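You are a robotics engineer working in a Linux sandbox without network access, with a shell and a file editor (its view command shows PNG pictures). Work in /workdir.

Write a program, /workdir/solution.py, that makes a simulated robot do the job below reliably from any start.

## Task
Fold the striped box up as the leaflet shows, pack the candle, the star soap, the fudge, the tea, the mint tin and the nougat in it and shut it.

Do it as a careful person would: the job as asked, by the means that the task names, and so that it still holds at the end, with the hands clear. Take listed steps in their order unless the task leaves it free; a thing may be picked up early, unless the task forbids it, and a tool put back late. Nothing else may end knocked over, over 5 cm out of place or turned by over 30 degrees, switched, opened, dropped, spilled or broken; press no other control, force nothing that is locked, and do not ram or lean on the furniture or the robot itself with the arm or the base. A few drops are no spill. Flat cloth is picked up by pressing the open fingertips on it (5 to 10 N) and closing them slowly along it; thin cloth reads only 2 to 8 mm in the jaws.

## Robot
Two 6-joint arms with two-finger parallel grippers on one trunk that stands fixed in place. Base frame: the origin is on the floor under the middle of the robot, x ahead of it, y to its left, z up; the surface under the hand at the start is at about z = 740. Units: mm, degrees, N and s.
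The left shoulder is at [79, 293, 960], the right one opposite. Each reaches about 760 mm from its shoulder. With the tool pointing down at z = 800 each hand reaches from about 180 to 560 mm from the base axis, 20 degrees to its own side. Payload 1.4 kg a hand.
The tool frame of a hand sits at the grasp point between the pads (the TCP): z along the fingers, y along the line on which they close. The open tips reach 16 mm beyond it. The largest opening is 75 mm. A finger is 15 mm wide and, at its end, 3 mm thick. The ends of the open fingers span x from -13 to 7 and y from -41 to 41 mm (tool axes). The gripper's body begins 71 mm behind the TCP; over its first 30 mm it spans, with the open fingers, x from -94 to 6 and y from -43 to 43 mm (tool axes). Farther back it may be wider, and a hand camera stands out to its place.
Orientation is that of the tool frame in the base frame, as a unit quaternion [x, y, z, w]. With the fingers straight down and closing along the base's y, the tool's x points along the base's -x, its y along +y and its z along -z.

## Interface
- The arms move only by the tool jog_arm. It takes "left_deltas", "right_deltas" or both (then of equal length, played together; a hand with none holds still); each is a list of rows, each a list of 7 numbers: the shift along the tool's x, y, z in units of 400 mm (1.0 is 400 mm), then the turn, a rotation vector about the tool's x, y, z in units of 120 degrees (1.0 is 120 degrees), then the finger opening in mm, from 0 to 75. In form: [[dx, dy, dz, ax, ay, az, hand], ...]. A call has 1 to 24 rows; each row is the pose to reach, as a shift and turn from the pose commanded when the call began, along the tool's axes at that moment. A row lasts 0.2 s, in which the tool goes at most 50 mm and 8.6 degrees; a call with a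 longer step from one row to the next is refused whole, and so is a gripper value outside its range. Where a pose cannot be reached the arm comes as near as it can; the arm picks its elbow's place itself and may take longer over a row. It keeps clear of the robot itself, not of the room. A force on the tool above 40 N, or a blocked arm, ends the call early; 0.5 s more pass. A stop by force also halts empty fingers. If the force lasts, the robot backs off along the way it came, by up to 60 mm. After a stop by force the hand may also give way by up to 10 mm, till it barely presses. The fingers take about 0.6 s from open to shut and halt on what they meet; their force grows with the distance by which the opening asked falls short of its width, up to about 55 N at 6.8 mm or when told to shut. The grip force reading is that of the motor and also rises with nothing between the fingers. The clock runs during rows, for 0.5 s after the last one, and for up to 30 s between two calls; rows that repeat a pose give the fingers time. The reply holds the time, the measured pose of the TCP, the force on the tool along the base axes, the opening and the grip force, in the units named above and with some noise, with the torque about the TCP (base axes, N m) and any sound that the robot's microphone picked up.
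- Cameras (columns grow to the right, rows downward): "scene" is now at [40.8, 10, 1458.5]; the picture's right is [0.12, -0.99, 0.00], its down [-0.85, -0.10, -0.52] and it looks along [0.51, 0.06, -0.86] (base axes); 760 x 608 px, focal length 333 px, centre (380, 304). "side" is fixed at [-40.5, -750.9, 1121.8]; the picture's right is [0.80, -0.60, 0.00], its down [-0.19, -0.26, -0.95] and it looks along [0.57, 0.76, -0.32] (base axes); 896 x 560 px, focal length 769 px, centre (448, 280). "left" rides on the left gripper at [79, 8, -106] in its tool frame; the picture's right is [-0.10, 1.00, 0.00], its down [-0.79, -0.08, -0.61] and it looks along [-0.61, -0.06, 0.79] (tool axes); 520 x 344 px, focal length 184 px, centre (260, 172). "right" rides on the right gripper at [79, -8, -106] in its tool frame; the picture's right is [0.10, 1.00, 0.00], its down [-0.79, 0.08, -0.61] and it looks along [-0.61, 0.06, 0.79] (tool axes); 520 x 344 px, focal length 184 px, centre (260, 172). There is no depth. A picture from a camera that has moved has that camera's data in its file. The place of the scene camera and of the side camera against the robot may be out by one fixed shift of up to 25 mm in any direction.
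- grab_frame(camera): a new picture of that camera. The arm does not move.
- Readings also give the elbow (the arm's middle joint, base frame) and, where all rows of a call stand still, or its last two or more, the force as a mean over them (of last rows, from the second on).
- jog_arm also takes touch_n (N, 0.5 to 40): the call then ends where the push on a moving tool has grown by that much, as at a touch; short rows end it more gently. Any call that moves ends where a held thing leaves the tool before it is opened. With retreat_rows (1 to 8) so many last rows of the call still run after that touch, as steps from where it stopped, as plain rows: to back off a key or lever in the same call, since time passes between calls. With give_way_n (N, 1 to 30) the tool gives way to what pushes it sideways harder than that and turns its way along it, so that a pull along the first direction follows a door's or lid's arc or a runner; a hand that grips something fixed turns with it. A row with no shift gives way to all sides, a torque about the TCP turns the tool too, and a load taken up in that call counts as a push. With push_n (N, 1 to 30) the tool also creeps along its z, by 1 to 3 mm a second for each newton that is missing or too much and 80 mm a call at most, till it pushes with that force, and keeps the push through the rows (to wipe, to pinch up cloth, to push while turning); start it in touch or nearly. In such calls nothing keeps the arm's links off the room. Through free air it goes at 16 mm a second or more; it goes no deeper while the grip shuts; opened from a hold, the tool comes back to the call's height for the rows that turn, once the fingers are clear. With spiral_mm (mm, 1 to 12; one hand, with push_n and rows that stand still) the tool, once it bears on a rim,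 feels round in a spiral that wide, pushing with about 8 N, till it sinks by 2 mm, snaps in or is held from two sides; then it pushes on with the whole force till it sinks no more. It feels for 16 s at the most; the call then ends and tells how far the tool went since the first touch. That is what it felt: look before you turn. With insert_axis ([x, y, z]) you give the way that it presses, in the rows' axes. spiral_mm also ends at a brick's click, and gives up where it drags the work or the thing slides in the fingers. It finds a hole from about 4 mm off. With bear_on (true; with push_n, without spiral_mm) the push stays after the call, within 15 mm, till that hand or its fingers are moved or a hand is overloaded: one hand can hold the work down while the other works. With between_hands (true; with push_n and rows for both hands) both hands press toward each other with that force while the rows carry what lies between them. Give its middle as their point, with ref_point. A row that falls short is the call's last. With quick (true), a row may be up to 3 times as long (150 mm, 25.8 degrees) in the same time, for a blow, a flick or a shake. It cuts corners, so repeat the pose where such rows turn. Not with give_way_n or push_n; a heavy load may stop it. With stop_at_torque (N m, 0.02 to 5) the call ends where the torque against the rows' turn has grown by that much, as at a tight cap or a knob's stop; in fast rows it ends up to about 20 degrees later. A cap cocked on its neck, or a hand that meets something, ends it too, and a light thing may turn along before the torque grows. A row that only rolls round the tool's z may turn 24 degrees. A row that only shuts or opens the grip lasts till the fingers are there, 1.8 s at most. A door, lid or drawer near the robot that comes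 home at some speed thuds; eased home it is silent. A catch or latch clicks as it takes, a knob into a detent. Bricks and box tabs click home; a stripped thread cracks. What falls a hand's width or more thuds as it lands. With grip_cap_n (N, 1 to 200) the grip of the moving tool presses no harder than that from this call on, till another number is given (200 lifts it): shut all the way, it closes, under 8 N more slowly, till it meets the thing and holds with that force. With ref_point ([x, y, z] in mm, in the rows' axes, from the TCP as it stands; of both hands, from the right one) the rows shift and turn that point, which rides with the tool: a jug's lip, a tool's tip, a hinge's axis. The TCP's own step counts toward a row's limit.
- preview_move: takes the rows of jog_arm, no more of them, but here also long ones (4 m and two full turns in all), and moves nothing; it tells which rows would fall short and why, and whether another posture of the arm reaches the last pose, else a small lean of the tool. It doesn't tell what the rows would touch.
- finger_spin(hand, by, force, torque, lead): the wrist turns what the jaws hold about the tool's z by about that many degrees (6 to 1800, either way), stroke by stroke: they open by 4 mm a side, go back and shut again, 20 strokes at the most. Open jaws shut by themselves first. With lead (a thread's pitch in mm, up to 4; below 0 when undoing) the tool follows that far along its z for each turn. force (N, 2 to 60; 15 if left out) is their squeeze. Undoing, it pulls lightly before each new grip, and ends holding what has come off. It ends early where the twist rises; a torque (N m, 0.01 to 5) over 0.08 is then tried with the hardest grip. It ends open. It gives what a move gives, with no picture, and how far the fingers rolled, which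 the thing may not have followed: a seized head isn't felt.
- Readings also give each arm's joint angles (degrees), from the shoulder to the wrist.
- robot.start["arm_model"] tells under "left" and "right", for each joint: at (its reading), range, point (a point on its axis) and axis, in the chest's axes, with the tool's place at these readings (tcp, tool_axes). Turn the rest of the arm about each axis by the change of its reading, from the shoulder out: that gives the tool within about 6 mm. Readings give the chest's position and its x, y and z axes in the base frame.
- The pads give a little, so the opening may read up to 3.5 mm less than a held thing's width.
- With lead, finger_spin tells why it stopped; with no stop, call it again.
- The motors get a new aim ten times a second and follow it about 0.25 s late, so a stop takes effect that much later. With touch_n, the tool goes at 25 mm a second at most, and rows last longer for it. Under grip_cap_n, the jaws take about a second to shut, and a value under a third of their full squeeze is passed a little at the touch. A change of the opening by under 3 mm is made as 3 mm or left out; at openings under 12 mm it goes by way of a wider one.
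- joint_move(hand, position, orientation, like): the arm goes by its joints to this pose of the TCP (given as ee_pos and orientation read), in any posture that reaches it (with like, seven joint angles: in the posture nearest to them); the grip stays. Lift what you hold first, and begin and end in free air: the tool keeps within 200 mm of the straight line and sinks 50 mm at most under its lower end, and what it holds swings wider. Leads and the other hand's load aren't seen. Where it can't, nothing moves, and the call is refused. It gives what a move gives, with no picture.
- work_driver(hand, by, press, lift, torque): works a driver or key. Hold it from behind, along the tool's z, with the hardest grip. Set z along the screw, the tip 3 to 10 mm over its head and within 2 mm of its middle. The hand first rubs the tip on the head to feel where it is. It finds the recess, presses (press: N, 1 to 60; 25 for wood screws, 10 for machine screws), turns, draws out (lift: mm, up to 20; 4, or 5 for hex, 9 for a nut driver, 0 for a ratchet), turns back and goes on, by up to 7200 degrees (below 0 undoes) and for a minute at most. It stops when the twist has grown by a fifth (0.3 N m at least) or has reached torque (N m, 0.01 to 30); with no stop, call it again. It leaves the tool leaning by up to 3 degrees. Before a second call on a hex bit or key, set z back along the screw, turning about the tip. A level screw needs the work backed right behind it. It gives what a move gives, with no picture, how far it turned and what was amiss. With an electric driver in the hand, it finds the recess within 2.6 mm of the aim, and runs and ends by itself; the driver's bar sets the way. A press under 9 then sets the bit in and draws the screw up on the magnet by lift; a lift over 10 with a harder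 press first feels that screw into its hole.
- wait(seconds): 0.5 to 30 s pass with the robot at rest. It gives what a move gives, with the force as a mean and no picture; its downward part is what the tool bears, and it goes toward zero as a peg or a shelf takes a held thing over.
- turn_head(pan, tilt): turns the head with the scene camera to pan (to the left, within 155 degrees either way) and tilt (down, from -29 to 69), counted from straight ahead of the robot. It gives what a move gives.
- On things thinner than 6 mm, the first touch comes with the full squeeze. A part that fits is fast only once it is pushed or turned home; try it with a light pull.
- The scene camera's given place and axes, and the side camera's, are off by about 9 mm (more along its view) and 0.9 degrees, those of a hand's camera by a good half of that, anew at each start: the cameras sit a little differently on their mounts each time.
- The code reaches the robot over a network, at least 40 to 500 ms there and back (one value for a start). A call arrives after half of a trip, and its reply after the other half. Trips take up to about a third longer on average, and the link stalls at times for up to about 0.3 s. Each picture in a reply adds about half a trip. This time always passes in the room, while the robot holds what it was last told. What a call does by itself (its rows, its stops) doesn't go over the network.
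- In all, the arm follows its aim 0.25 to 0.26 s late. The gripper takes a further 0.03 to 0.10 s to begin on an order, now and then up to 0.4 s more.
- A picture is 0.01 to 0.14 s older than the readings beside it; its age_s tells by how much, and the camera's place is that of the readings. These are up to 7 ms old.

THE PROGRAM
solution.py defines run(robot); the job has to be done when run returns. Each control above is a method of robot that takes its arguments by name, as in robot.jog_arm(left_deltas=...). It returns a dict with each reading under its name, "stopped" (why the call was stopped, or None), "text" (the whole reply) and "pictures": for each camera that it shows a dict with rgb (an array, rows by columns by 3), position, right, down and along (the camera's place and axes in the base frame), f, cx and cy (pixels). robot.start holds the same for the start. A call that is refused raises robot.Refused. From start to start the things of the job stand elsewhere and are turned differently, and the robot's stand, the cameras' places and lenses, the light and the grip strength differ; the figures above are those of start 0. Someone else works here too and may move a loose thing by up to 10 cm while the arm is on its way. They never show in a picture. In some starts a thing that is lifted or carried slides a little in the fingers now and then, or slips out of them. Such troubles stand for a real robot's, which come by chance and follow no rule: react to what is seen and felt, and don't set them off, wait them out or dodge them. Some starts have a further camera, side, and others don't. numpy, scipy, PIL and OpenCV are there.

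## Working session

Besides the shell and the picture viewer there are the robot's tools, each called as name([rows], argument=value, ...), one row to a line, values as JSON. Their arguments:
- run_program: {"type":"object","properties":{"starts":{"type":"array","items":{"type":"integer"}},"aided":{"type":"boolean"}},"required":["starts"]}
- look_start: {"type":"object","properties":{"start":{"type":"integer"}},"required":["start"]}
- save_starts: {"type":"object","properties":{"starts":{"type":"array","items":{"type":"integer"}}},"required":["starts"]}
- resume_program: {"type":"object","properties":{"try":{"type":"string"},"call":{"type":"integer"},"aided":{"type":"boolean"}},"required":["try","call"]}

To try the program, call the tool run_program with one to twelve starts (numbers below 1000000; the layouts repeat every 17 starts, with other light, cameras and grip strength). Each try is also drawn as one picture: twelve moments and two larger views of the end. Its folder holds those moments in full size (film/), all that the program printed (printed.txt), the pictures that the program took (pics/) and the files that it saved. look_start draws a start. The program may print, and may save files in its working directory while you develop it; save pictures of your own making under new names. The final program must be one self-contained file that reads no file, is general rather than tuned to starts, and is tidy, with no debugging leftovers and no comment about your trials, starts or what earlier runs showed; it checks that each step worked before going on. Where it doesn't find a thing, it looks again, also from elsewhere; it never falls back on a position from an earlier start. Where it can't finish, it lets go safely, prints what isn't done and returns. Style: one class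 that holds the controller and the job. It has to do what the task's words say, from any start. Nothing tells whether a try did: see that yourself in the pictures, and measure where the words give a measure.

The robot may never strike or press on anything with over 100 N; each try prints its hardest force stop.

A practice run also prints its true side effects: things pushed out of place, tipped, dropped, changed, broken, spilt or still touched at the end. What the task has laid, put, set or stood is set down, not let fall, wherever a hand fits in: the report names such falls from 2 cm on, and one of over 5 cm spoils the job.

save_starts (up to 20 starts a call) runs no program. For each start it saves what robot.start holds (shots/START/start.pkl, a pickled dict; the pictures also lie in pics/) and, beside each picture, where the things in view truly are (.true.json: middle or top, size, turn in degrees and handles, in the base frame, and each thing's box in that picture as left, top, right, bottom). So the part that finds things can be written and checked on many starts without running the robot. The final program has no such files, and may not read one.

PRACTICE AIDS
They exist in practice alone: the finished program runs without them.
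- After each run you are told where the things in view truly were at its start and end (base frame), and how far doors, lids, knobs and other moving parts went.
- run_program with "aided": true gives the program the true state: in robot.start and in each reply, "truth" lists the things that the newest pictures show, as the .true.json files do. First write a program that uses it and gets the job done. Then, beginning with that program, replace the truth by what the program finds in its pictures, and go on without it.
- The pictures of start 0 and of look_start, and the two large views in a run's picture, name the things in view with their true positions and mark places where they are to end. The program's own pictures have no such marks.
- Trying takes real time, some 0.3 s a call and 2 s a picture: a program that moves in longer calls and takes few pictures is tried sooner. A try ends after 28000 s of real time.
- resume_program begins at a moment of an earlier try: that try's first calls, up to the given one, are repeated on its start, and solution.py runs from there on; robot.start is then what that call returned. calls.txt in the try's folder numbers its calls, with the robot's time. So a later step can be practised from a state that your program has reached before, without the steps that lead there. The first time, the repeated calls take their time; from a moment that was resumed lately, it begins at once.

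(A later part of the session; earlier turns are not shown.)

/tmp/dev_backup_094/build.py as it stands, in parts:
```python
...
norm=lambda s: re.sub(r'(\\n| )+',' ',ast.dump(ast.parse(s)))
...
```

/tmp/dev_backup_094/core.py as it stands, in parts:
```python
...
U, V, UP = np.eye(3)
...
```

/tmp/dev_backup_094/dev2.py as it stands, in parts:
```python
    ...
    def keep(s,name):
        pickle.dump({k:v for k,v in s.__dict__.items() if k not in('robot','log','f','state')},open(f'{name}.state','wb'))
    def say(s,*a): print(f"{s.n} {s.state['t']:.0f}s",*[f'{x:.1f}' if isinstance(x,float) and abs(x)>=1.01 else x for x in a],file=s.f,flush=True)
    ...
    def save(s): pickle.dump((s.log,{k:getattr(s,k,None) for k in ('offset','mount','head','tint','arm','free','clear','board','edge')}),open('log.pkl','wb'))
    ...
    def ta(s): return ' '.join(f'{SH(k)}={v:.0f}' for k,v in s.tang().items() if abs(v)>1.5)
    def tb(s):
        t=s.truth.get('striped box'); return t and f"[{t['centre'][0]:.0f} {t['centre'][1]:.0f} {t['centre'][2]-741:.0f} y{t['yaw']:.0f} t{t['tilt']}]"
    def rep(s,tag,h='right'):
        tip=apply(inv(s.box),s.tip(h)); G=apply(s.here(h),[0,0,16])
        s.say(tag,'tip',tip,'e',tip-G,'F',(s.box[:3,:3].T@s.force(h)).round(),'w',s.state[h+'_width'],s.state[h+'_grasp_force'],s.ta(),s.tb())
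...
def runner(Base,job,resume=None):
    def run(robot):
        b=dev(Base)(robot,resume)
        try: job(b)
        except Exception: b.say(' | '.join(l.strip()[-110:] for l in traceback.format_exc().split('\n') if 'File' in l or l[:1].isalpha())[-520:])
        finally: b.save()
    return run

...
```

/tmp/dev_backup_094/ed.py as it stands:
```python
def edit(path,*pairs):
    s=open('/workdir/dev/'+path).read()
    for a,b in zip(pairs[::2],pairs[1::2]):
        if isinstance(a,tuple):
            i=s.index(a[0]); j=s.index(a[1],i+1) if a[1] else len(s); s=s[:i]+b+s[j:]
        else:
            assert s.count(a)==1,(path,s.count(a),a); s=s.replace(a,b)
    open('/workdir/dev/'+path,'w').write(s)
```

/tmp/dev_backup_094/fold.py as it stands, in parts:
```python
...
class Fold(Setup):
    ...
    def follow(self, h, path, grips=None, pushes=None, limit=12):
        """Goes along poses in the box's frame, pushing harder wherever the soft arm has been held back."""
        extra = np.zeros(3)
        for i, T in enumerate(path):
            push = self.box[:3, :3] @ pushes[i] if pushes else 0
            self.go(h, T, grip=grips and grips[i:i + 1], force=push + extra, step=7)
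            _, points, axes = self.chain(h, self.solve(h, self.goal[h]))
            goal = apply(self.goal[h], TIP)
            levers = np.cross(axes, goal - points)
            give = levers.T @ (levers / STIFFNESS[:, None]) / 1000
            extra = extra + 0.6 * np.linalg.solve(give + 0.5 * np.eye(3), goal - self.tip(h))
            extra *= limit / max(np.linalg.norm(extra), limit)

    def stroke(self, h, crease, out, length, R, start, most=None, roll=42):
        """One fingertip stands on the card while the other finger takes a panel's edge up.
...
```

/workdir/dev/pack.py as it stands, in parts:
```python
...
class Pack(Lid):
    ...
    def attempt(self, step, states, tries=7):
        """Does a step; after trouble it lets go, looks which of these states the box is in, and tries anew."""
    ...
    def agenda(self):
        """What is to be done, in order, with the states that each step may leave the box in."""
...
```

```bash
cd /workdir; cat dev/pack.py; cat dev/setup.py
```

```text
from lid import *
from functools import partial


def swung(*names, **others):
    """States with one of these panels at an angle from flat to upright."""
    return [others | {name: angle} for name in names for angle in (0, 30, 60, 85)]


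class Pack(Lid):
    # Treats

    def find_at(self, foot, across=0):
        return Find(foot, across, apply(inv(self.box), foot))

    def ground(self, point):
        """The height of what a treat stands on at this place."""
        on_board = cv2.pointPolygonTest(self.board.astype(np.float32), tuple(map(float, point[:2])), False) > 0
        return TABLE + (CARD if in_box(self.find_at(point).local) else BOARD if on_board else 0)

    def spot(self, view, treat):
        """Where a picture shows a treat, by the colour and size of its top; or None."""
        C, rgb = self.camera(view), blur(view["rgb"], 0.7)
        tint, bright = self.tint[view["camera"]]
        colour, light = np.log(rgb[..., ::2] / rgb[..., 1:2]) - tint, rgb.max(2)
        mask = ((colour > treat.low) & (colour < treat.high)).all(2) & (light > treat.light * bright)
        count, labels, stats, _ = cv2.connectedComponentsWithStats(cv2.dilate(mask.astype(np.uint8), disc(1)))
        best = 0.55, None
        for label in np.nonzero(stats[1:, 4] > 50)[0] + 1:
            blob = mask & (labels == label)
            top = blob & (light > 0.75 * np.percentile(light[blob], 75))
            outline = max(outlines(closed(top, 2)), key=len)[:, 0]
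            sight, z = rays(view, C, outline), TABLE + BOARD
            if sight[:, 2].max() > -0.2 or outline.min() < 2 or (outline > 2 * view["centre"] - 2).any():
                continue
            for _ in range(2):
                points = C[:3, 3] + sight * (z + treat.size[2] - C[2, 3]) / sight[:, 2:]
                z = self.ground(points.mean(0))
            hull = cv2.convexHull(points[:, :2].astype(np.float32))
            shape = cv2.moments(hull)
            miss = abs(np.log(shape["m00"] / treat.area + 1e-9))
            middle = np.array([shape["m10"], shape["m01"]]) / max(shape["m00"], 1)
            away = min(np.linalg.norm(middle - centre) for centre in (self.board.mean(0), self.box[:2, 3]))
            solid = top.sum() / max(cv2.contourArea(cv2.convexHull(outline)), top.sum())
            fill = solid * shape["m00"] / (np.pi * cv2.minEnclosingCircle(hull)[1] ** 2)
            if miss < best[0] and away < 260 and fill > treat.fill:
                if treat.corners == 5:
                    across = np.angle((((points[:, :2] - middle) @ (1, 1j)) ** 5).sum(), deg=True) / 5 + 90
                else:
                    _, (a, b), turn = cv2.minAreaRect(hull)
                    across = turn + 90 * (a > b)
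                best = miss, self.find_at(np.r_[middle, z], across)
        return best[1]

    def note_treats(self, camera, names=TREATS):
        """Takes a picture, and keeps and returns the places of those treats that it shows."""
        view = self.look(camera)
        found = {name: find for looks in (UNDERSIDES, TREATS) for name in names if name in looks and (find := self.spot(view, looks[name]))}
        self.treats.update(found)
        return found

    def unpacked(self):
        return [name for name in TREATS if name not in self.treats or not in_box(self.treats[name].local)]

    def seek(self, name):
        """Looks for a treat from the head, and then with the left hand from above the board and the box."""
        self.find_box()
        self.park("right")
        if name in self.note_treats("scene"):
            return
        for middle in self.board.mean(0), self.box[:2, 3]:
            outward = heading(middle - self.arm["left"]["base"][:2])
            for turn in 180, 110, 250:
                T = place([*middle, TABLE + 150] - 60 * towards(outward), stance(outward + turn, 20, outward))
                if self.reachable("left", T):
                    self.swing("left", T, grip=75)
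                    if self.note_treats("left", [name]):
                        return
        raise Trouble(f"the {name} wasn't found")

    def drop_way(self, name, lean, tilt=0):
        """From above down into a treat's place in the box; or into the roomiest one, if another treat lies there."""
        packed = KDTree([1000 * V] + [find.local for other, find in self.treats.items() if other != name and in_box(find.local)])
        slots = [np.r_[treat.slot, CARD + 0.5] for treat in (TREATS[name], *TREATS.values())]
        T = treat_hold(name, max(slots, key=lambda slot: min(packed.query(slot)[0], 34)), 270, lean, tilt)
        return [pose(UP * 85) @ T, T]

    def spare_openings(self, name, headings):
        """For each heading of the camera: how much wider than a treat the fingers can come down, clear of its neighbours."""
        card = apply(self.box, self.card_points())
        others = [treat_rim(other, find) for other, find in self.treats.items() if other != name]
        around = np.concatenate([card[card[:, 2] > TABLE + 15], *others]) - self.treats[name].foot
        for camera in headings:
            along, aside, _ = (around @ rot("z", camera)).T
            yield camera, 2 * abs(aside[abs(along - 4) < 18]).min(initial=99) - 20 - TREATS[name].size[0]

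    def treat_ways(self, name):
        """How the left hand takes a treat where it lies, how it sets it down in the box, and the opening to spare.

        Close to the robot it takes it with less lean, and the treat comes down on one end first."""
        foot, across, _ = self.treats[name]
        homeward = heading(self.arm["left"]["base"] - foot)
        headings = across + 90 + np.arange(0, 360, 360 / (TREATS[name].corners or 24))
        spares = dict(self.spare_openings(name, sorted(headings, key=lambda camera: abs(wrap(camera - homeward + 25)))))
        for least, slant in (22, 0), (SNUG, 0), (SNUG, 15), (-99, 0), (-99, 15):
            for tilt, lean in product((0, 10, -10, 20, -20), (20, 26, 32, 38, 43, 10)):
                put = [pose(UP * slant / 4) @ T for T in self.drop_way(name, lean, tilt)]
                if not all(self.reachable("left", self.box @ T) for T in put):
                    continue
                for camera, spare in spares.items():
                    T = treat_hold(name, foot, camera, lean - slant, tilt)
                    take = [pose(UP * 25) @ T @ pose([0, 0, -50]), pose(UP * 25) @ T, T]
                    if spare > least and all(self.reachable("left", P) for P in take):
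                        return take, put, spare
        raise Trouble(f"the {name} is out of reach")

    def check_treat(self, name):
        """A treat that lies on its side is gripped across its height."""
        width = self.state["left_width"]
        if abs(width - TREATS[name].width) > 8 and abs(width - TREATS[name].size[2]) > 2:
            raise Trouble(f"the {name} isn't between the fingers")

    def hover(self, T):
        """Carries a treat to a pose over the box, and on again if the box has moved meanwhile."""
        for _ in range(3):
            box = self.box
            self.swing("left", box @ T)
            self.locate("scene", loose=6)
            if steps(box, self.box, 10, 6) == 1:
                self.box = box
                return
        raise Trouble("the box doesn't stand still")

    def aim_at(self, name):
        """Brings the left hand over a treat, and returns the ways for it by what the hand's camera shows there."""
        take, put, spare = self.treat_ways(name)
        for _ in range(4):
            self.swing("left", take[0], grip=62)
            if name not in self.note_treats("left", self.unpacked()):
                raise Trouble(f"the {name} isn't where it was")
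            take, put, spare = self.treat_ways(name)
            if steps(self.goal["left"], take[0], 15, 20) == 1:
                break
        return take, put, spare

    def fetch(self, name, take, put, spare):
        self.move("left", take, grip=min(TREATS[name].size[0] + max(spare, SNUG), 62), step=15, rest=1)
        self.move("left", take[-1], grip=0, rest=6, grip_cap_n=15)
        self.rep("gripped " + name, "left")
        self.check_treat(name)
        self.carrying = True
        try:
            self.move("left", take[1::-1], step=20)
            self.hover(put[0])
        except Trouble as trouble:
            if "held thing left" not in str(trouble):
                self.swing("left", take[0])
                self.move("left", take[1:], step=15, rest=1)
            raise
        self.go("left", put[1], step=12, rest=1)
        self.rep("put", "left")
        self.check_treat(name)
        self.carrying, self.treats[name] = False, self.find_at(self.tip("left"))
        self.go("left", put[1], grip=self.state["left_width"] + 8, rest=2, grip_cap_n=200)
        self.go("left", put[0], step=20, rest=1)
        self.note_treats("left", [name])
        self.lies(name)

    def pack(self, name, patient=True):
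        """Packs a treat; where another one lies too close to it for a finger, that one goes first."""
        self.seek(name)
        if name in self.unpacked():
            take, put, spare = self.aim_at(name)
            gaps = {other: np.linalg.norm(find.foot - self.treats[name].foot)
                    for other, find in self.treats.items() if other != name and not in_box(find.local)}
            if patient and spare < SNUG and min(gaps.values(), default=99) < 65:
                for treat in min(gaps, key=gaps.get), name:
                    self.pack(treat, patient=False)
            else:
                self.fetch(name, take, put, spare)
        if name in self.unpacked():
            raise Trouble(f"the {name} isn't in the box")

    def pack_strays(self):
        """Makes sure that no treat lies outside the box."""
        self.find_box()
        self.note_treats("scene")
        for name in self.unpacked():
            self.pack(name)

    # The job

    def prepare_work(self):
        """Finds the blank, calibrates on it and slides it to where the right hand can begin."""
        for h in HANDS:
            self.sync(h)
        self.survey()
        self.calibrate(HIGH_POSTS)
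        out = U * SIGN[self.first_side()]
        needs = [("right", self.stroke_ways(out * 91, out, (V, -V))), ("right", self.side_holds(self.first_side()))]
        self.bring(needs, [out * 151], (385, -255))
        self.calibrate(LOW_POSTS)

    def let_go(self):
        """Frees both hands, whatever they hold or press on."""
        opening, self.carrying = 12 if self.carrying else 55, False
        for h in sorted(HANDS, key=lambda h: -self.tip(h)[2]):
            with suppress(Trouble, self.robot.Refused):
                if h == "left" and self.box is not None and self.box[2, 2] < 0.99:
                    self.move(h, level(self.box) @ self.here(h), force=[0 * UP], turn=4)
            with suppress(Trouble, self.robot.Refused):
                if 0.4 < self.state[h + "_width"] < 45:
                    self.move(h, self.hand(h), force=[0 * UP], grip=self.state[h + "_width"] + opening, rest=4, grip_cap_n=200)
                self.goal[h], self.load[h] = self.hand(h), np.zeros(3)
                if self.tip(h)[2] < TABLE + 200:
                    self.move(h, self.goal[h] @ pose([0, 0, -30]), step=12)
            for _ in range(2):
                with suppress(Trouble, self.robot.Refused):
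                    self.back_off(h)
        self.box = self.box if self.box is None else level(self.box)

    def attempt(self, step, states, tries=7):
        """Does a step; after trouble it lets go, looks which of these states the box is in, and tries anew."""
        self.caution, self.allowance = dict.fromkeys(self.caution, 0), 0
        for count in range(tries):
            try:
                if count:
                    self.find_again(states)
                step()
                return True
            except Exception as trouble:
                self.say("TROUBLE", repr(trouble), self.ta(), self.tb())
                print(f"Trouble: {trouble}")
                self.allowance = min(self.allowance + 7 * isinstance(trouble, Cramped), 28)
                self.let_go()
        return False

    def agenda(self):
        """What is to be done, in order, with the states that each step may leave the box in."""
        yield "prepare the work", self.prepare_work, ()
        yield "raise the sides", self.raise_sides, swung("near side", "far side")
        yield "set the sides upright", self.set_sides, swung("near side", "far side")
        yield "bend the inner wall", self.bend_inner_wall, swung("inner")
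        for end in "near", "far":
            states = swung(end + " front ear") + [{end + " side": 65}]
            yield f"fold the {end} front ear", partial(self.fold_front_ear, end), states
        yield "raise the front wall", self.raise_front_wall, FRONT_STATES[:2]
        yield "roll and lock the inner wall", self.close_front, FRONT_STATES
        for end in "far", "near":
            yield f"fold the {end} back ear", partial(self.fold_back_ear, end), swung(end + " back ear")
        yield "raise the back wall", self.raise_back_wall, swung("back")[:3]
        for end in "near", "far":
            yield f"crease the {end} wing", partial(self.crease_wing, end), swung(end + " wing", back=35)
        yield "crease the flap", self.crease_flap, swung("flap", back=18) + swung("flap", back=35)
        yield "set the box down", self.set_box_down, swung("back")[:2]
        for name in TREATS:
            yield f"pack the {name}", partial(self.pack, name), ()
        yield "check that all is packed", self.pack_strays, ()
        yield "shut the lid", self.shut_lid, LID_STATES
        yield "take the hands away", self.clear_hands, LID_STATES

    def work(self):
        agenda = list(self.agenda())
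        for done, (what, step, states) in enumerate(agenda):
            print(f"Next: {what}")
            if not self.attempt(step, states):
                with suppress(Trouble, self.robot.Refused):
                    self.clear_hands()
                print("Not done:", ", ".join(what for what, *_ in agenda[done:]))
                return
        print("The box is folded, packed and shut.")
from sight import *
from itertools import product
from scipy.ndimage import distance_transform_edt
from scipy.sparse import coo_matrix
from scipy.sparse.csgraph import dijkstra
from scipy.spatial import KDTree

# Balls that fill a hand, and where each hand waits.
BALLS = np.array([(-5, 0, 8, 13), (-12, 0, -30, 24), (-26, 0, -72, 39), (-59, 0, -80, 49), (80, 0, -120, 26),
                  (35, 0, -128, 12), (-48, 0, -130, 36)], float)
PARKED = {"left": (280, 280, 980), "right": (250, -520, 980)}
# Where the right hand's camera overlooks the table, as place and stance.
OVERLOOKS = [((235, -180, 1015), (180, 16, 28)), ((235, -340, 1015), (180, 14, 0))]
# The chart of the table.
MAP_CORNER, MAP_SIZE, MAP_CELL = np.array([0, -800]), (900, 1500), 3
# In the frame of the box: the middle of the blank, the points that it stands on, and which way its ends lie.
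< truncated lines 288-573 >
...      names = [name for state in states for name in state]
        fit = self.locate("scene", dict.fromkeys(names, 15), 15, states)
        if not fit or fit["share"] < 0.72:
            view = self.look("scene")
            if elsewhere := self.find_card(view):
                self.box = level(self.camera(view) @ inv(elsewhere["C"]))
                fit = self.locate("scene", dict.fromkeys(names, 15), 15, states)
        if fit and not names:
            return
        card = self.card_cloud()
        views = [place([u, v, z], stance(camera, lean, 90)) for z, lean in ((130, 0), (140, 25), (190, 0))
                 for camera in (0, 60, -60, 130, -130) for u, v in ((30, 0), (90, 60), (-30, 60), (30, -90))]
        views = [T for T in views if self.leeway("right", self.box @ T, card, 75) > 35 and self.way("right", [[T]])]
        for T in sorted(views, key=lambda T: -self.shown(T, states or [{}]))[:9:4]:
            self.approach("right", T, grip=75)
            doubts = {name: 2 + 1.5 * fit["sigma"][name] if fit else 15 for name in names}
            doubtful = [state for state in states if min(map(doubts.get, state)) > 9]
            fit = self.locate("right", doubts, 12, doubtful) or fit
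            if fit and fit["share"] > 0.72:
                break
        if not fit:
            raise Trouble("the box wasn't found")

    def shown(self, T, states):
        """How much of the outline the right hand's camera sees from a pose; the states' panels count most."""
        seen = [self.silhouette(self.optics["right"], T @ self.mount["right"], self.angles | state) for state in states]
        return sum((np.isin(names, list(state)) + 0.1) @ (pixels[:, 1] < 200)
                   for state, (names, _, pixels, *_) in zip(states, seen))

    def find_again(self, states=()):
        if any(abs(angle) > 10 for angle in self.angles.values()):
            self.find_box(states)
        else:
            self.survey()

    # Room on the table

    def chart(self, views):
        """Maps the table's front edge, and the distance from all that is on it (free) or all but the board (clear).

        Where several views show a spot, the last one counts."""
        chroma, lit = 0, False
        for view in views:
            colour, shown = (self.from_above(view, image, MAP_CORNER, MAP_SIZE, scale=MAP_CELL) for image in (view["chroma"], self.beside_arms(view)))
            chroma, lit = np.where(shown[..., None] > 0.5, colour, chroma), lit | (shown > 0.5)
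        table = opened((np.linalg.norm(chroma, axis=2) < 0.06) & lit, 1)
        card, board = np.zeros_like(table), np.zeros_like(table)
        for *_, outline in PANELS.values():
            cv2.fillPoly(card, [self.cells(apply(self.box, np.c_[outline, np.zeros(len(outline))]))[:, ::-1]], 1)
        taken = ((table == 0) & (cv2.dilate(card, disc(4)) == 0) & lit).astype(np.uint8)
        wood = (chroma[..., 0] - chroma[..., 1] > 0.2) & lit
        columns = np.arange(*self.cells([(0, -600), (0, 400)])[:, 1])
        first = table.argmax(0)[columns]
        bare = (first > 0) & (cv2.dilate(card, disc(7))[first, columns] == 0)
        self.edge = MAP_CORNER[0] + MAP_CELL * np.percentile(first[bare], 20)
        for mask in taken, wood:
            mask[:self.cells([(self.edge + 12, 0)])[0, 0]] = 0
        self.board = self.find_board(wood)
        cv2.fillPoly(board, [self.cells(self.board)[:, ::-1]], 1)
        taken = closed(opened(taken, 2), 4) & (1 - cv2.dilate(board, disc(9)))
        self.free, self.clear = (MAP_CELL * np.float32(distance_transform_edt(1 - mask) - distance_transform_edt(mask)) for mask in (taken | board, taken))

    def beside_arms(self, view):
        """Where a picture is lit and shows neither arm."""
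        C, lit = self.camera(view), view["lit"].copy()
        for h in HANDS:
            joints = self.chain(h, view["joints"][h])[1]
            for point in np.linspace(joints[:-1], joints[1:], 12).reshape(-1, 3):
                radius = 75 * view["f"] / max((point - C[:3, 3]) @ C[:3, 2], 100)
                cv2.circle(lit, project(view, C, point).astype(int), int(radius), 0, -1)
        return lit

    @staticmethod
    def find_board(wood):
        """The corners of the board that the treats lie on."""
        boxes = [cv2.minAreaRect(outline) for outline in outlines(closed(opened(wood, 1), 3))]
        if not boxes:
            raise Trouble("the board wasn't found")
        best = min(boxes, key=lambda box: np.linalg.norm(np.sort(box[1]) * MAP_CELL - (145, 245)))
        return MAP_CORNER + MAP_CELL * cv2.boxPoints(best)[:, ::-1]

    @staticmethod
    def cells(points):
        return np.round((np.asarray(points)[..., :2] - MAP_CORNER) / MAP_CELL).astype(np.int32)

    def room(self, points, chart, radii=0):
        """How far the nearest of the points, or of balls round them, is from what a chart shows."""
        cells = np.clip(self.cells(points), 0, np.array(chart.shape) - 1)
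        return (chart[cells[..., 0], cells[..., 1]] - radii).min(-1) + self.allowance

    def card_points(self, shares=(1,)):
        """Points of the box as it is folded now, at these shares of the way from each panel's middle to its rim."""
        names, points = RIM[0][::3], RIM[1][::3]
        middle = lambda name: np.r_[np.mean(PANELS[name][3], 0), 0]
        return np.concatenate([apply(T, share * points[names == name] + (1 - share) * middle(name))
                               for name, T in frames(self.angles).items() for share in shares if name in names])

    def box_room(self, stands):
        """How far the box is from other things and from the robot at these stands, which are all tipped alike.

        Its high parts pass over the board; its flat ones under the robot's base plate, till the lid is to be lifted."""
        points = self.card_points()
        height, rooms = apply(stands[0], points)[:, 2] - TABLE, []
        raised = (height > 15) | (self.angles["near back ear"] > 45)
        for part in np.array_split(stands, len(stands) // 2000 + 1):
            moved = apply(part, points)
            room = np.minimum(self.room(moved[:, height < 38], self.free), self.room(moved, self.clear))
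            rooms.append(np.minimum(room, self.body_gap(moved[:, raised] + 4 * U)) if raised.any() else room)
        return np.concatenate(rooms)

    # Moving the box

    def choose(self, stands, h, paths, beside=None, margin=2):
        """For each stand of the box, the first of these ways that a hand can go, beside the other at a pose; or -1."""
        choice = np.full(len(stands), -1)
        for i, path in enumerate(paths):
            heights = [apply(T, TIP)[2] for T in (path[0], path[-1])]
            above = [pose(UP * (85 - z)) @ T if z < 70 else T @ pose([0, 0, -40]) for T, z in zip((path[0], path[-1]), heights)]
            good = np.nonzero(choice < 0)[0]
            for T in path[::-3] + path[:1] + above:
                good = good[self.reachable(h, stands[good] @ T, margin)]
                if beside is not None:
                    good = good[self.gap(*(stands[good] @ (T if hand == h else beside) for hand in HANDS)) > margin - 2]
            choice[good] = i
        return choice

    def way(self, h, paths, beside=None):
        """The first of these ways, given in the frame of the box, that the hand can go now; or None."""
        choice, = self.choose(self.box[None], h, paths, beside)
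        return None if choice < 0 else paths[choice]

    def ways_here(self, needs, pads):
        """One way for each need, if the box stands well for them all; else None."""
        if apply(self.box, pads)[:, 0].min() > self.edge and self.box_room(self.box[None])[0] > 1:
            found = [self.way(*need) for need in needs]
            return None if any(path is None for path in found) else found

    def route(self, needs, pads, hold, turn=180, tilt=0, wish=None):
        """Stands that take the box, in a hand's hold and clear of other things, to a good place for the needs."""
        middle, yaws = apply(self.box, MIDDLE), heading(self.box[:3, 0]) + np.arange(-turn, turn + 1, 10)
        counts = [np.arange(min(low - at, 0) // 10 - 1, max(high - at, 0) // 10 + 2) for at, low, high in zip(middle, (250, -420), (550, -30))]
        spots = np.stack(np.meshgrid(middle[0] + 10 * counts[0], middle[1] + 10 * counts[1], TABLE, indexing="ij"), -1)
        grid = pose(spots, np.array([rot("z", yaw) for yaw in yaws])) @ pose(-MIDDLE) @ tipped(tilt)
        shape, stands = grid.shape[:3], grid.reshape(-1, 4, 4)
        start = np.ravel_multi_index((*(int(-count[0]) for count in counts), turn // 10), shape)
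        room, places = self.box_room(stands), apply(stands, MIDDLE)
        held = room > min(room[start], 0) - 10
        held[held] = self.choose(stands[held], *hold) >= 0
        toll = 1 + 2 * np.maximum(10 - room, 0) + 60 * ~held + np.maximum(self.edge + 30 - places[:, 0], 0)
        cost, before = cheapest_ways(toll.reshape(shape), start, (10, 10, 20))
        good = held & (room > 4) & (apply(stands, pads)[..., 0].min(1) > self.edge + 3)
        for need in needs:
            good[good] = self.choose(stands[good], *need, margin=3) >= 0
        if not good.any():
            raise Cramped("there is no place for the box where the hands can work on it")
        slack = distance_transform_edt(good.reshape(shape), (10, 10, 15)).ravel()
        cost += 14 * np.maximum(25 - slack, 0) + abs(wrap(atan(stands[:, 1, 0], stands[:, 0, 0]) - 180))
        if wish is not None:
            cost += 3 * np.linalg.norm(places[:, :2] - wish, axis=1)
        cost[start] += 100
        cells = [np.where(good, cost, np.inf).argmin()]
        while cells[0] != start:
            cells.insert(0, before[cells[0]])
        self.say("route", middle[:2], yaws[turn // 10], places[cells[-1], :2], heading(stands[cells[-1], :3, 0]), "n", good.sum(), "slack", slack[cells[-1]], "toll", toll[cells].max(), len(cells))
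        return stands[cells]

    def side_holds(self, coming=None):
        """The right hand's holds on the sides that are up, and on one that is about to be."""
        ends = [end for end in ("near", "far") if self.angles[end + " side"] > 50 or end == coming]
        return [[self.grasp(end + " side", (SIGN[end] * 126, 0), -SIGN[end] * U, camera * V, {end + " side": max(self.angles[end + " side"], 60) + lead})]
                for lead in (0, 12, 24) for end in ends for camera in (1, -1)]

    def bring(self, needs, pads=(), wish=None):
        """Sees to it that the box stands where the hands can go their ways, and returns one way for each need.

        A need is a hand with ways to choose from; pads are points of the box that have to be over the table."""
        pads = np.array([*FEET, *pads])
        for count in range(7):
            settled = count > 2 or wish is None or np.linalg.norm(apply(self.box, MIDDLE)[:2] - wish) < 25
            if settled and (found := self.ways_here(needs, pads)):
                return found
            holds = self.side_holds()
            if not holds:
                wish = self.slide(needs, pads, wish, min(18 + 4 * count, 26))
            elif self.angles["front"] < 20 and self.choose(self.box[None], "right", holds, margin=3)[0] < 0:
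                self.slide([("right", holds)], FEET)
            else:
                self.carry(holds, self.route(needs, pads, ("right", holds)))
        raise Trouble("the box couldn't be brought to its place")

    def longest_hold(self, holds, stands):
        """The right hand's hold that takes the box farthest along these stands, and the stands that it does for."""
        counts = [np.r_[self.choose(stands, "right", [hold], margin=0), -1].argmin() for hold in holds]
        if max(counts) < min(len(stands), 2):
            raise Trouble("the box is out of reach")
        return holds[np.argmax(counts)][0], stands[:max(counts)]

    def slide(self, needs, pads, wish=None, most=18):
        """Slides the blank with a fingertip, harder where the board lies on its edge, and returns where it is bound."""
        reach = heading(self.box[:3, 3] - self.arm["right"]["base"]) - heading(self.box[:3, 0])
        holds = [[place([*spot, CARD], stance(reach + camera, lean, reach))] for lean in (0, 15, 28, 40)
                 for spot in ((0, 50), (50, 50), (-50, 50), (0, 150), (0, -40)) for camera in (180, 90, 270)
                 if apply(self.box, [*spot, 0])[0] > self.edge + 30]
        route = self.route(needs, pads, ("right", holds), 0, 0, wish)
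        T, stands = self.longest_hold(holds, route)
        outline = self.board.astype(np.float32)
        under = max(cv2.pointPolygonTest(outline, tuple(point[:2]), True) for point in apply(self.box, self.card_points())) > -6
        force = most if under else 14
        self.park("left")
        if under:
            self.pin_board()
        T = inv(self.box) @ self.hold_down("right", T, force, 60)
        for i in range(1, len(stands), 3):
            pull = force * (0.4 * unit(stands[i, :3, 3] - stands[i - 1, :3, 3]) - UP)
            self.move("right", stands[i:i + 3] @ T, force=[pull] * len(stands[i:i + 3]), rest=1)
            self.rep("sliding")
            T = pose(UP * np.clip((self.force("right")[2] - force) / 4, -1, 3)) @ T
        self.let_up("right", 60)
        if under:
            self.let_up("left")
        self.find_again()
        return apply(route[-1], MIDDLE)[:2]

    def pin_board(self):
        """Holds the board down between two treats, at the end that is farthest from the blank under its edge."""
        self.park("right")
        known, middle = self.note_treats("scene"), self.board.mean(0)
        end = max((self.board + np.roll(self.board, 1, 0)) / 2, key=lambda end: np.linalg.norm(end - middle) + 0.1 * np.linalg.norm(end - self.box[:2, 3]))
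        along = heading(end - middle)
        spot = np.r_[end, TABLE + BOARD] - 24 * towards(along)
        outward = heading(spot - self.arm["left"]["base"])
        T = self.way("left", [[inv(self.box) @ place(spot, stance(along + turn, lean, outward), (-3.5, 0, 16))] for lean in (0, 10, 20, 30) for turn in (0, 180)])
        if not T:
            raise Trouble("the board can't be held")
        self.approach("left", T[0], 70, grip=0)
        shifts = [find.foot - known[name].foot for name, find in self.note_treats("left").items() if name in known]
        self.say("pin", spot, shifts)
        self.press("left", pose(np.median(shifts or [0 * UP], 0) * [1, 1, 0]) @ self.box @ T[0], 10)
        self.rep("pinned", "left")

    def carry(self, holds, stands):
        """Pinches an upright side and takes the box as far along the stands as that one hold allows."""
        T, stands = self.longest_hold(holds, stands)
        self.park("left")
        self.pinch("right", T, opening=50)
        self.move("right", stands @ T, rest=2)
        self.box = stands[-1]
        self.release("right", 100)
        self.locate("right", loose=10)
```

View /workdir/v/a.png

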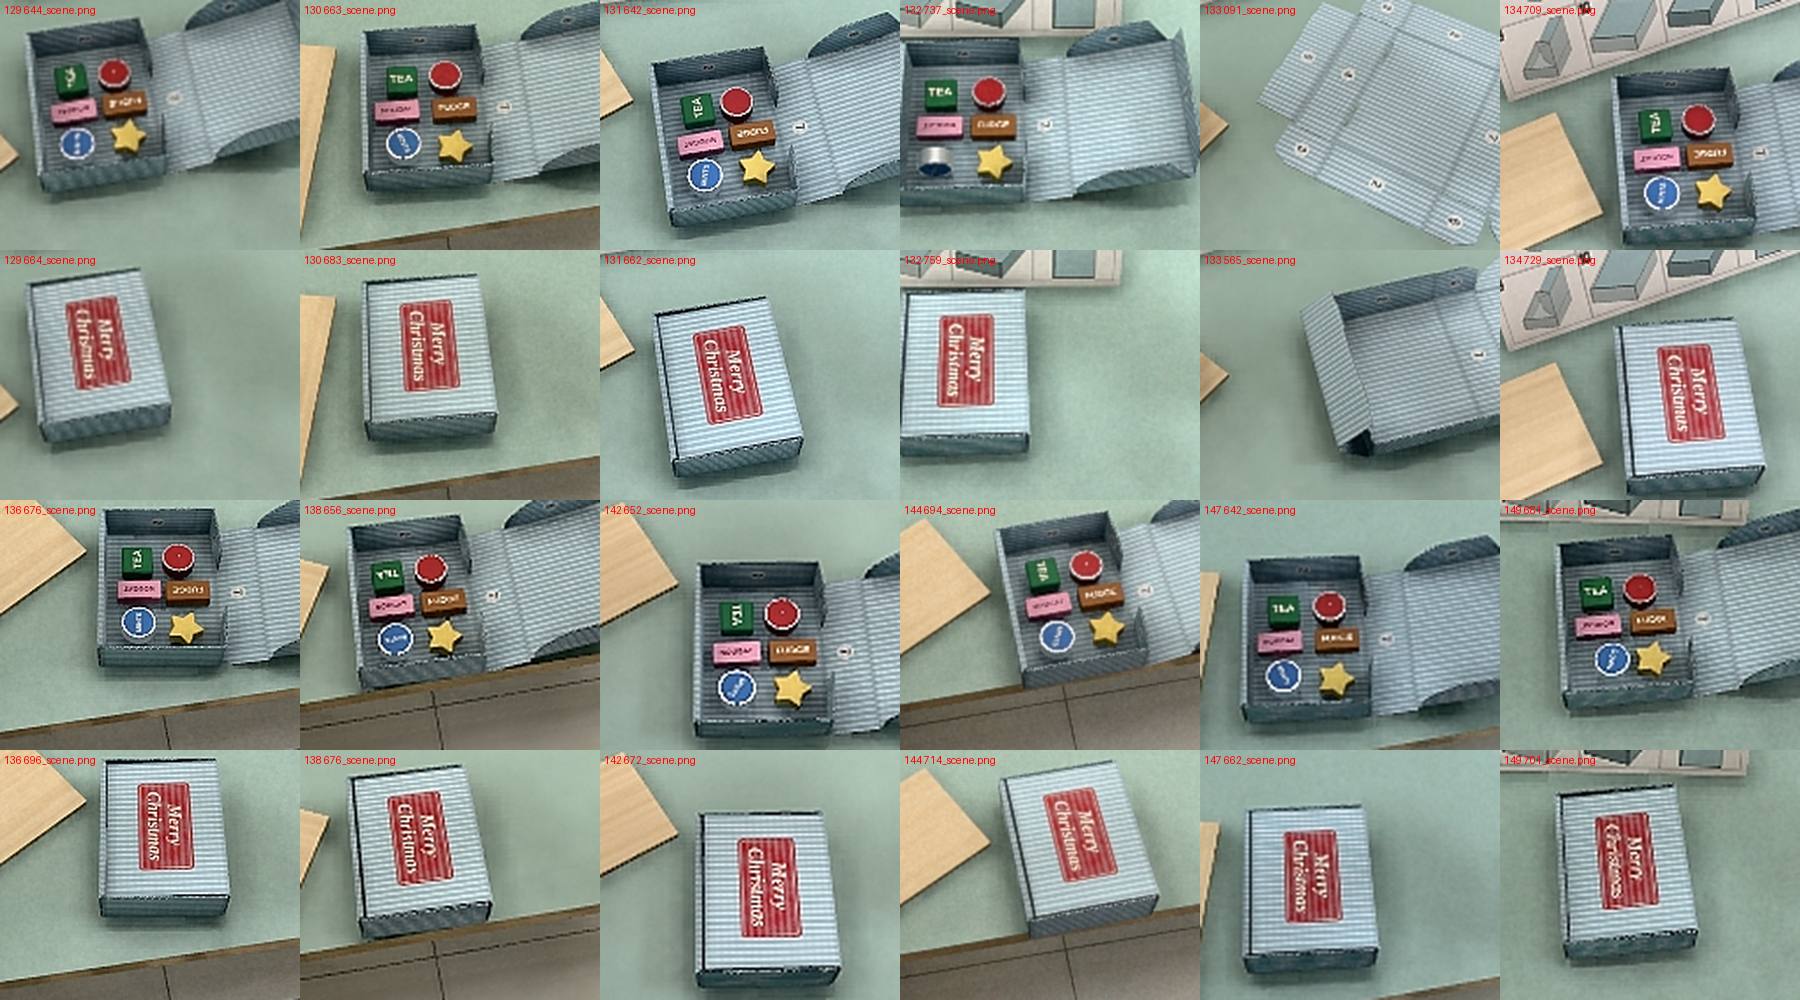

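```bash
cd /workdir; sed -n 370,450p runs/096_start133/calls.txt | cut -c1-260; ls runs/096_start133; ls runs/096_start133/film
```

```text
370 710.0 s grab_frame
371 711.9 s jog_arm
372 713.7 s jog_arm
373 714.9 s jog_arm
374 715.9 s jog_arm
375 719.6 s jog_arm
376 721.0 s jog_arm
377 722.5 s jog_arm
378 723.9 s jog_arm
379 725.2 s jog_arm
380 727.1 s jog_arm
381 728.4 s jog_arm
382 729.8 s jog_arm
383 731.1 s jog_arm
384 732.0 s jog_arm
385 732.9 s joint_move
386 733.7 s joint_move
387 735.3 s jog_arm
388 736.5 s jog_arm
389 737.5 s jog_arm
390 738.6 s jog_arm
391 740.2 s jog_arm
392 741.2 s jog_arm
393 742.3 s jog_arm
394 745.3 s jog_arm
395 749.0 s jog_arm
396 749.1 s grab_frame
397 758.6 s jog_arm
398 758.7 s grab_frame
399 761.6 s jog_arm
400 761.7 s grab_frame
401 764.0 s jog_arm
402 765.9 s jog_arm
403 767.1 s jog_arm
404 768.1 s jog_arm
405 771.7 s jog_arm
406 773.1 s jog_arm
407 774.6 s jog_arm
408 776.0 s jog_arm
409 777.2 s jog_arm
410 778.7 s jog_arm
411 779.5 s jog_arm
412 780.8 s jog_arm
413 782.1 s jog_arm
414 783.6 s jog_arm
415 784.4 s joint_move
416 785.2 s joint_move
417 786.9 s jog_arm
418 788.1 s jog_arm
419 789.1 s jog_arm
420 790.1 s jog_arm
421 791.5 s jog_arm
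422 792.5 s jog_arm
423 793.6 s jog_arm
424 796.6 s jog_arm
425 800.3 s jog_arm
426 800.4 s grab_frame
427 808.0 s jog_arm
428 808.1 s grab_frame
429 811.2 s jog_arm
430 811.3 s grab_frame
431 813.3 s jog_arm
432 815.1 s jog_arm
433 816.4 s jog_arm
434 817.4 s jog_arm
435 821.1 s jog_arm
436 822.5 s jog_arm
437 824.0 s jog_arm
438 825.4 s jog_arm
439 826.4 s jog_arm
440 827.8 s jog_arm
441 829.1 s jog_arm
442 830.5 s jog_arm
443 831.3 s jog_arm
444 832.1 s jog_arm
445 833.0 s joint_move
446 833.8 s joint_move
447 835.4 s jog_arm
448 836.6 s jog_arm
449 837.9 s jog_arm
450 838.9 s jog_arm
calls.txt
film
film.png
pics
printed.txt
solution.py
00_0s.png
01_34s.png
02_78s.png
03_126s.png
04_200s.png
05_296s.png
06_418s.png
07_646s.png
08_737s.png
09_800s.png
10_899s.png
11_995s.png
```

```bash
cd /workdir; cat dev/dev2.py | head -120; python - <<'EOF_PY'
from PIL import Image
d='runs/096_start133/'
fs=['pics/348_right.png','pics/358_right.png','pics/360_right.png','pics/378_right.png','pics/412_right.png','pics/414_right.png','pics/443_right.png','pics/445_right.png','pics/569_right.png']
W=Image.new('RGB',(520*3,344*3))
for i,f in enumerate(fs): W.paste(Image.open(d+f).convert('RGB'),((i%3)*520,(i//3)*344))
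W.save('v/a.png')
print(Image.open(d+'film/08_737s.png').size)
EOF_PY
```

```text
import glob,pickle,os,sys,time,traceback
import numpy as np
from sight import *
np.set_printoptions(precision=1,suppress=True,linewidth=220)
TN={'right side':'near side','left side':'far side','right front ear':'near front ear','left front ear':'far front ear','right back ear':'near back ear','left back ear':'far back ear','front wall':'front','wall top':'top','inner wall':'inner','back wall':'back','lid':'lid','lid flap':'flap','right lid wing':'near wing','left lid wing':'far wing'}
SH=lambda k:''.join(w[0] for w in k.split()) if ' ' in k else k
def dev(Base):
  class Dev(Base):
    def __init__(s,robot,resume=None):
        s.log=[]; s.n=0; s.clicks=0; s.carrying=False; s.treats={}; s.truth={}; s.f=open('log.txt','a'); s.robot=robot; s.state=robot.start
        if resume: s.__dict__.update(pickle.load(open(glob.glob('/workdir/runs/%s/%s.state'%tuple(resume.split(':')))[0],'rb')))
        else: super().__init__(robot)
        s.caution={'body':0,'other arm':0}
        if not hasattr(s,'optics'): s.optics={}
        s.allowance=0
        s.upd(robot.start)
    def keep(s,name):
        pickle.dump({k:v for k,v in s.__dict__.items() if k not in('robot','log','f','state')},open(f'{name}.state','wb'))
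    def say(s,*a): print(f"{s.n} {s.state['t']:.0f}s",*[f'{x:.1f}' if isinstance(x,float) and abs(x)>=1.01 else x for x in a],file=s.f,flush=True)
    def upd(s,r):
        for t in r.get('truth',[]): s.truth[t['name'].replace('striped box ','')]=t
    def call(s,name,**k):
        try: r=super().call(name,**k)
        except s.robot.Refused as e: s.say('REFUSED',name,e); raise
        s.n+=1; s.upd(r)
        extra=[l for l in r['text'].split('\n') if not l.startswith(('left_','right_','chest','head','t:','taken','stops so far')) and 'joints allow' not in l]
        if extra: s.say('   #',str(extra)[:150])
        s.append(dict(name=name,n=s.n,pic=r.get('pictures'),state={a:b for a,b in s.state.items() if a not in('pictures','truth','text')},ang=s.tang(),box=s.box,angles=dict(s.angles),tb=s.truth.get('striped box')))
        return r
    def append(s,e):
        with open('steps.pkl','ab') as f: pickle.dump(e,f)
    def save(s): pickle.dump((s.log,{k:getattr(s,k,None) for k in ('offset','mount','head','tint','arm','free','clear','board','edge')}),open('log.pkl','wb'))
    def snap(s,cam): s.look(cam)
    def lies(s,name):
        if name in s.truth:
            t=s.truth[name]; B=s.truth['striped box']; s.say("  lies",name, apply(inv(pose(B["centre"], rot("z", B["yaw"]))), t["centre"]), t["tilt"], s.tb())
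    def short(s,k): return SH(k)
    def tang(s): return {TN.get(k,k):t['now'] for k,t in s.truth.items() if 'now' in t}
    def ta(s): return ' '.join(f'{SH(k)}={v:.0f}' for k,v in s.tang().items() if abs(v)>1.5)
    def tb(s):
        t=s.truth.get('striped box'); return t and f"[{t['centre'][0]:.0f} {t['centre'][1]:.0f} {t['centre'][2]-741:.0f} y{t['yaw']:.0f} t{t['tilt']}]"
    def rep(s,tag,h='right'):
        tip=apply(inv(s.box),s.tip(h)); G=apply(s.here(h),[0,0,16])
        s.say(tag,'tip',tip,'e',tip-G,'F',(s.box[:3,:3].T@s.force(h)).round(),'w',s.state[h+'_width'],s.state[h+'_grasp_force'],s.ta(),s.tb())
  return Dev
def runner(Base,job,resume=None):
    def run(robot):
        b=dev(Base)(robot,resume)
        try: job(b)
        except Exception: b.say(' | '.join(l.strip()[-110:] for l in traceback.format_exc().split('\n') if 'File' in l or l[:1].isalpha())[-520:])
        finally: b.save()
    return run

def agenda(lo=0,hi=99):
    def job(b):
        for i,(what,step,panels) in enumerate(b.agenda()):
            if lo<=i<hi:
                if not b.attempt(step,panels): b.say('GAVE UP'); return
                b.keep(str(i+1)); b.say('DONE',what,b.ta(),b.tb())
    return job

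def load(run):
    d=(glob.glob(f'/workdir/runs/{run}')+glob.glob(f'/workdir/runs/{run}*'))[0]; log,extra=pickle.load(open(d+'/log.pkl','rb'))
    if os.path.exists(d+'/steps.pkl'):
        with open(d+'/steps.pkl','rb') as f:
            while f.peek(1): log.append(pickle.load(f))
    return log,extra
(640, 400)
```

View /workdir/v/a.png

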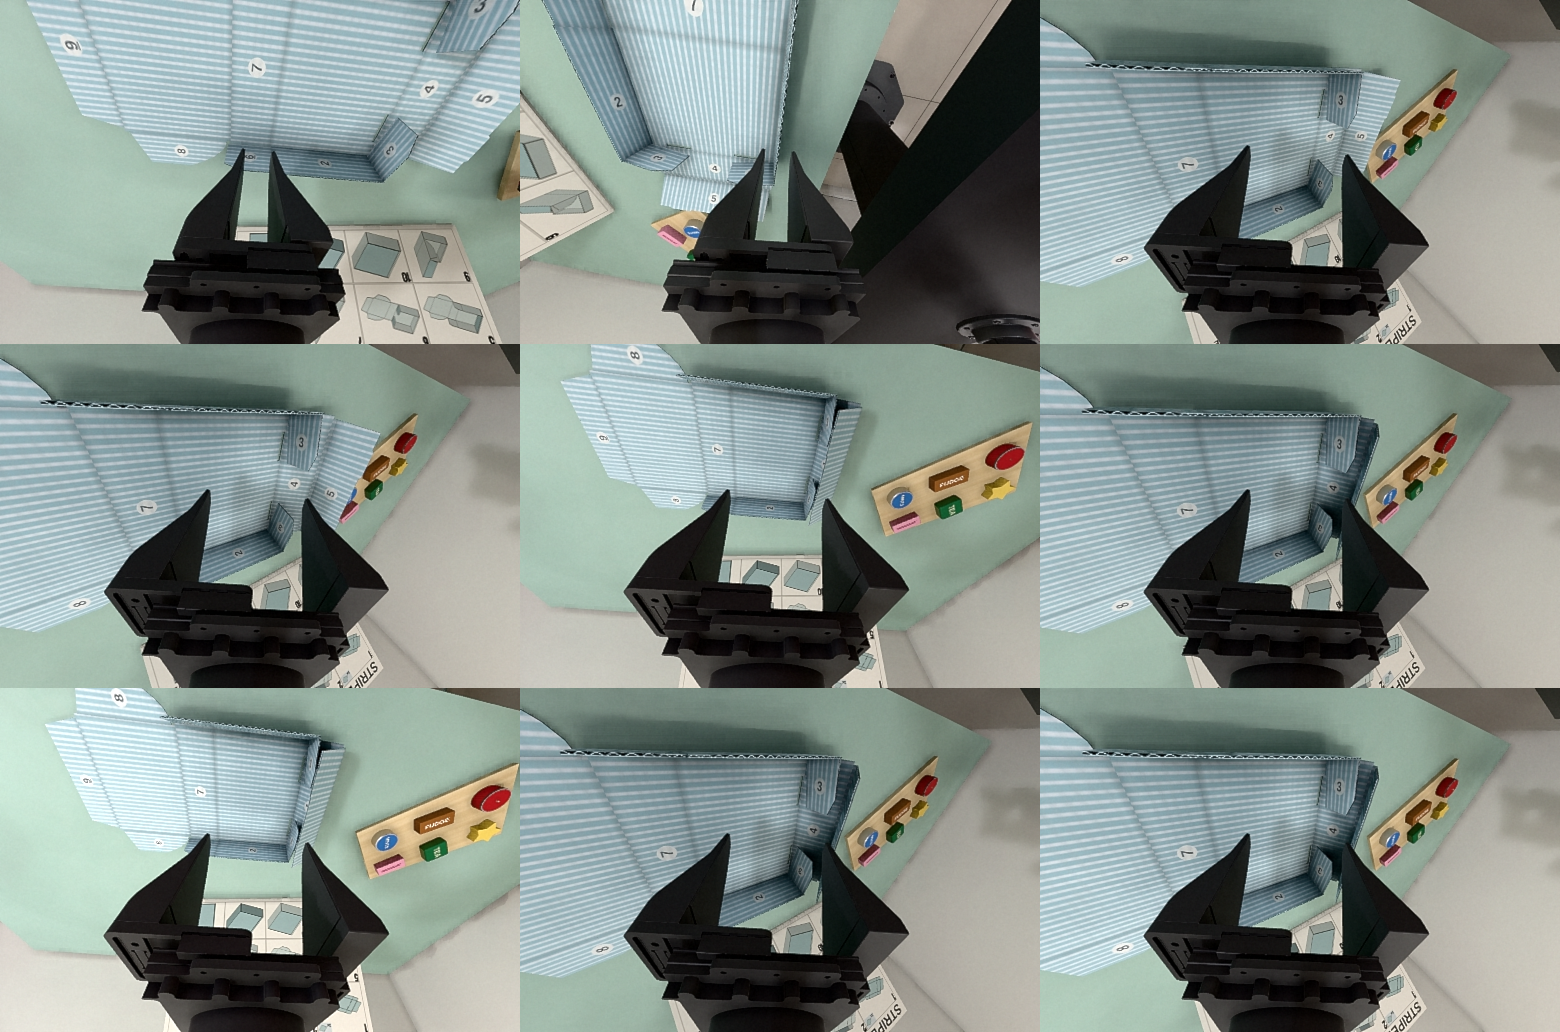

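View /workdir/runs/096_start133/film.png

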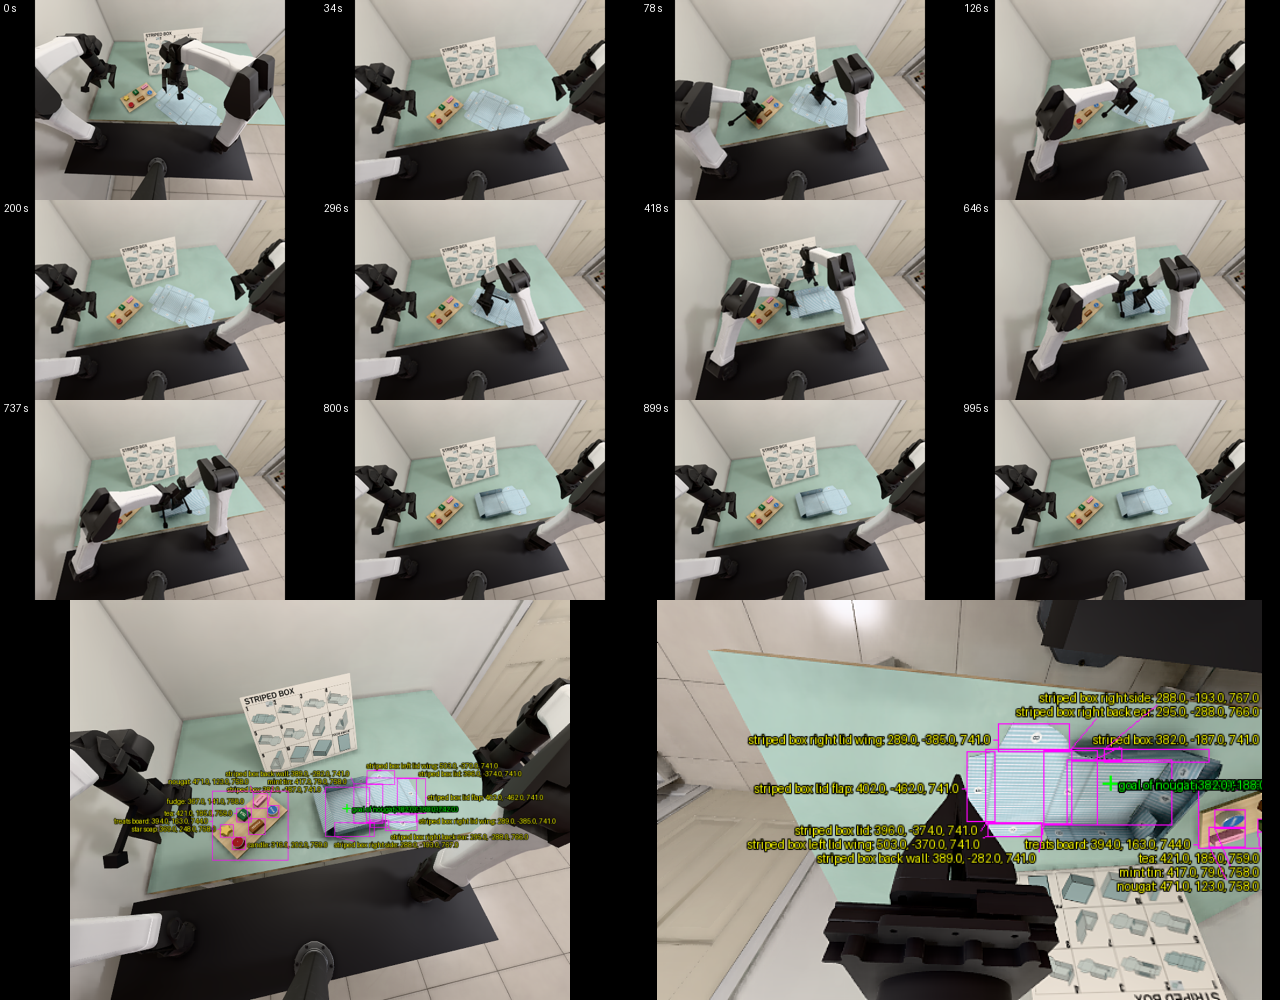

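```bash
cd /workdir/dev; python - <<'EOF_PY'
from ed import edit
edit('fold.py','''            extra *= limit / max(np.linalg.norm(extra), limit)
''','''            extra *= limit / max(np.linalg.norm(extra), limit)
            self.rep(f"follow {i}", h)
''')
EOF_PY
cat > /workdir/solution.py <<'EOF_S'
import sys; sys.path.insert(0,'/workdir/dev')
from dev2 import *
from pack import *
def job(b):
    for i,(what,step,panels) in enumerate(b.agenda()):
        if i<8:
            if not b.attempt(step,panels,3 if i==7 else 7): b.say('GAVE UP'); b.keep('gaveup'); return
            b.keep(str(i+1)); b.say('DONE',what,b.ta(),b.tb())
run=runner(Pack,job)
EOF_S
sed -n '/def move/,/def swing/p' core.py | head -150
```

```text
    def move(self, h, path, grip=None, force=None, step=40, turn=7.5, rest=0, **options):
        rows, widths = self.plan(h, path, grip, force, step, turn)
        return self.play({h: rows + rows[-1:] * rest}, {h: widths}, **options)

    def sync(self, h):
        """Makes the robot's commanded pose the one that the program keeps."""
        T = self.sent[h]
        with suppress(self.robot.Refused):
            self.call("joint_move", hand=h, position=T[:3, 3].tolist(), orientation=Rotation.from_matrix(T[:3, :3]).as_quat().tolist())
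```

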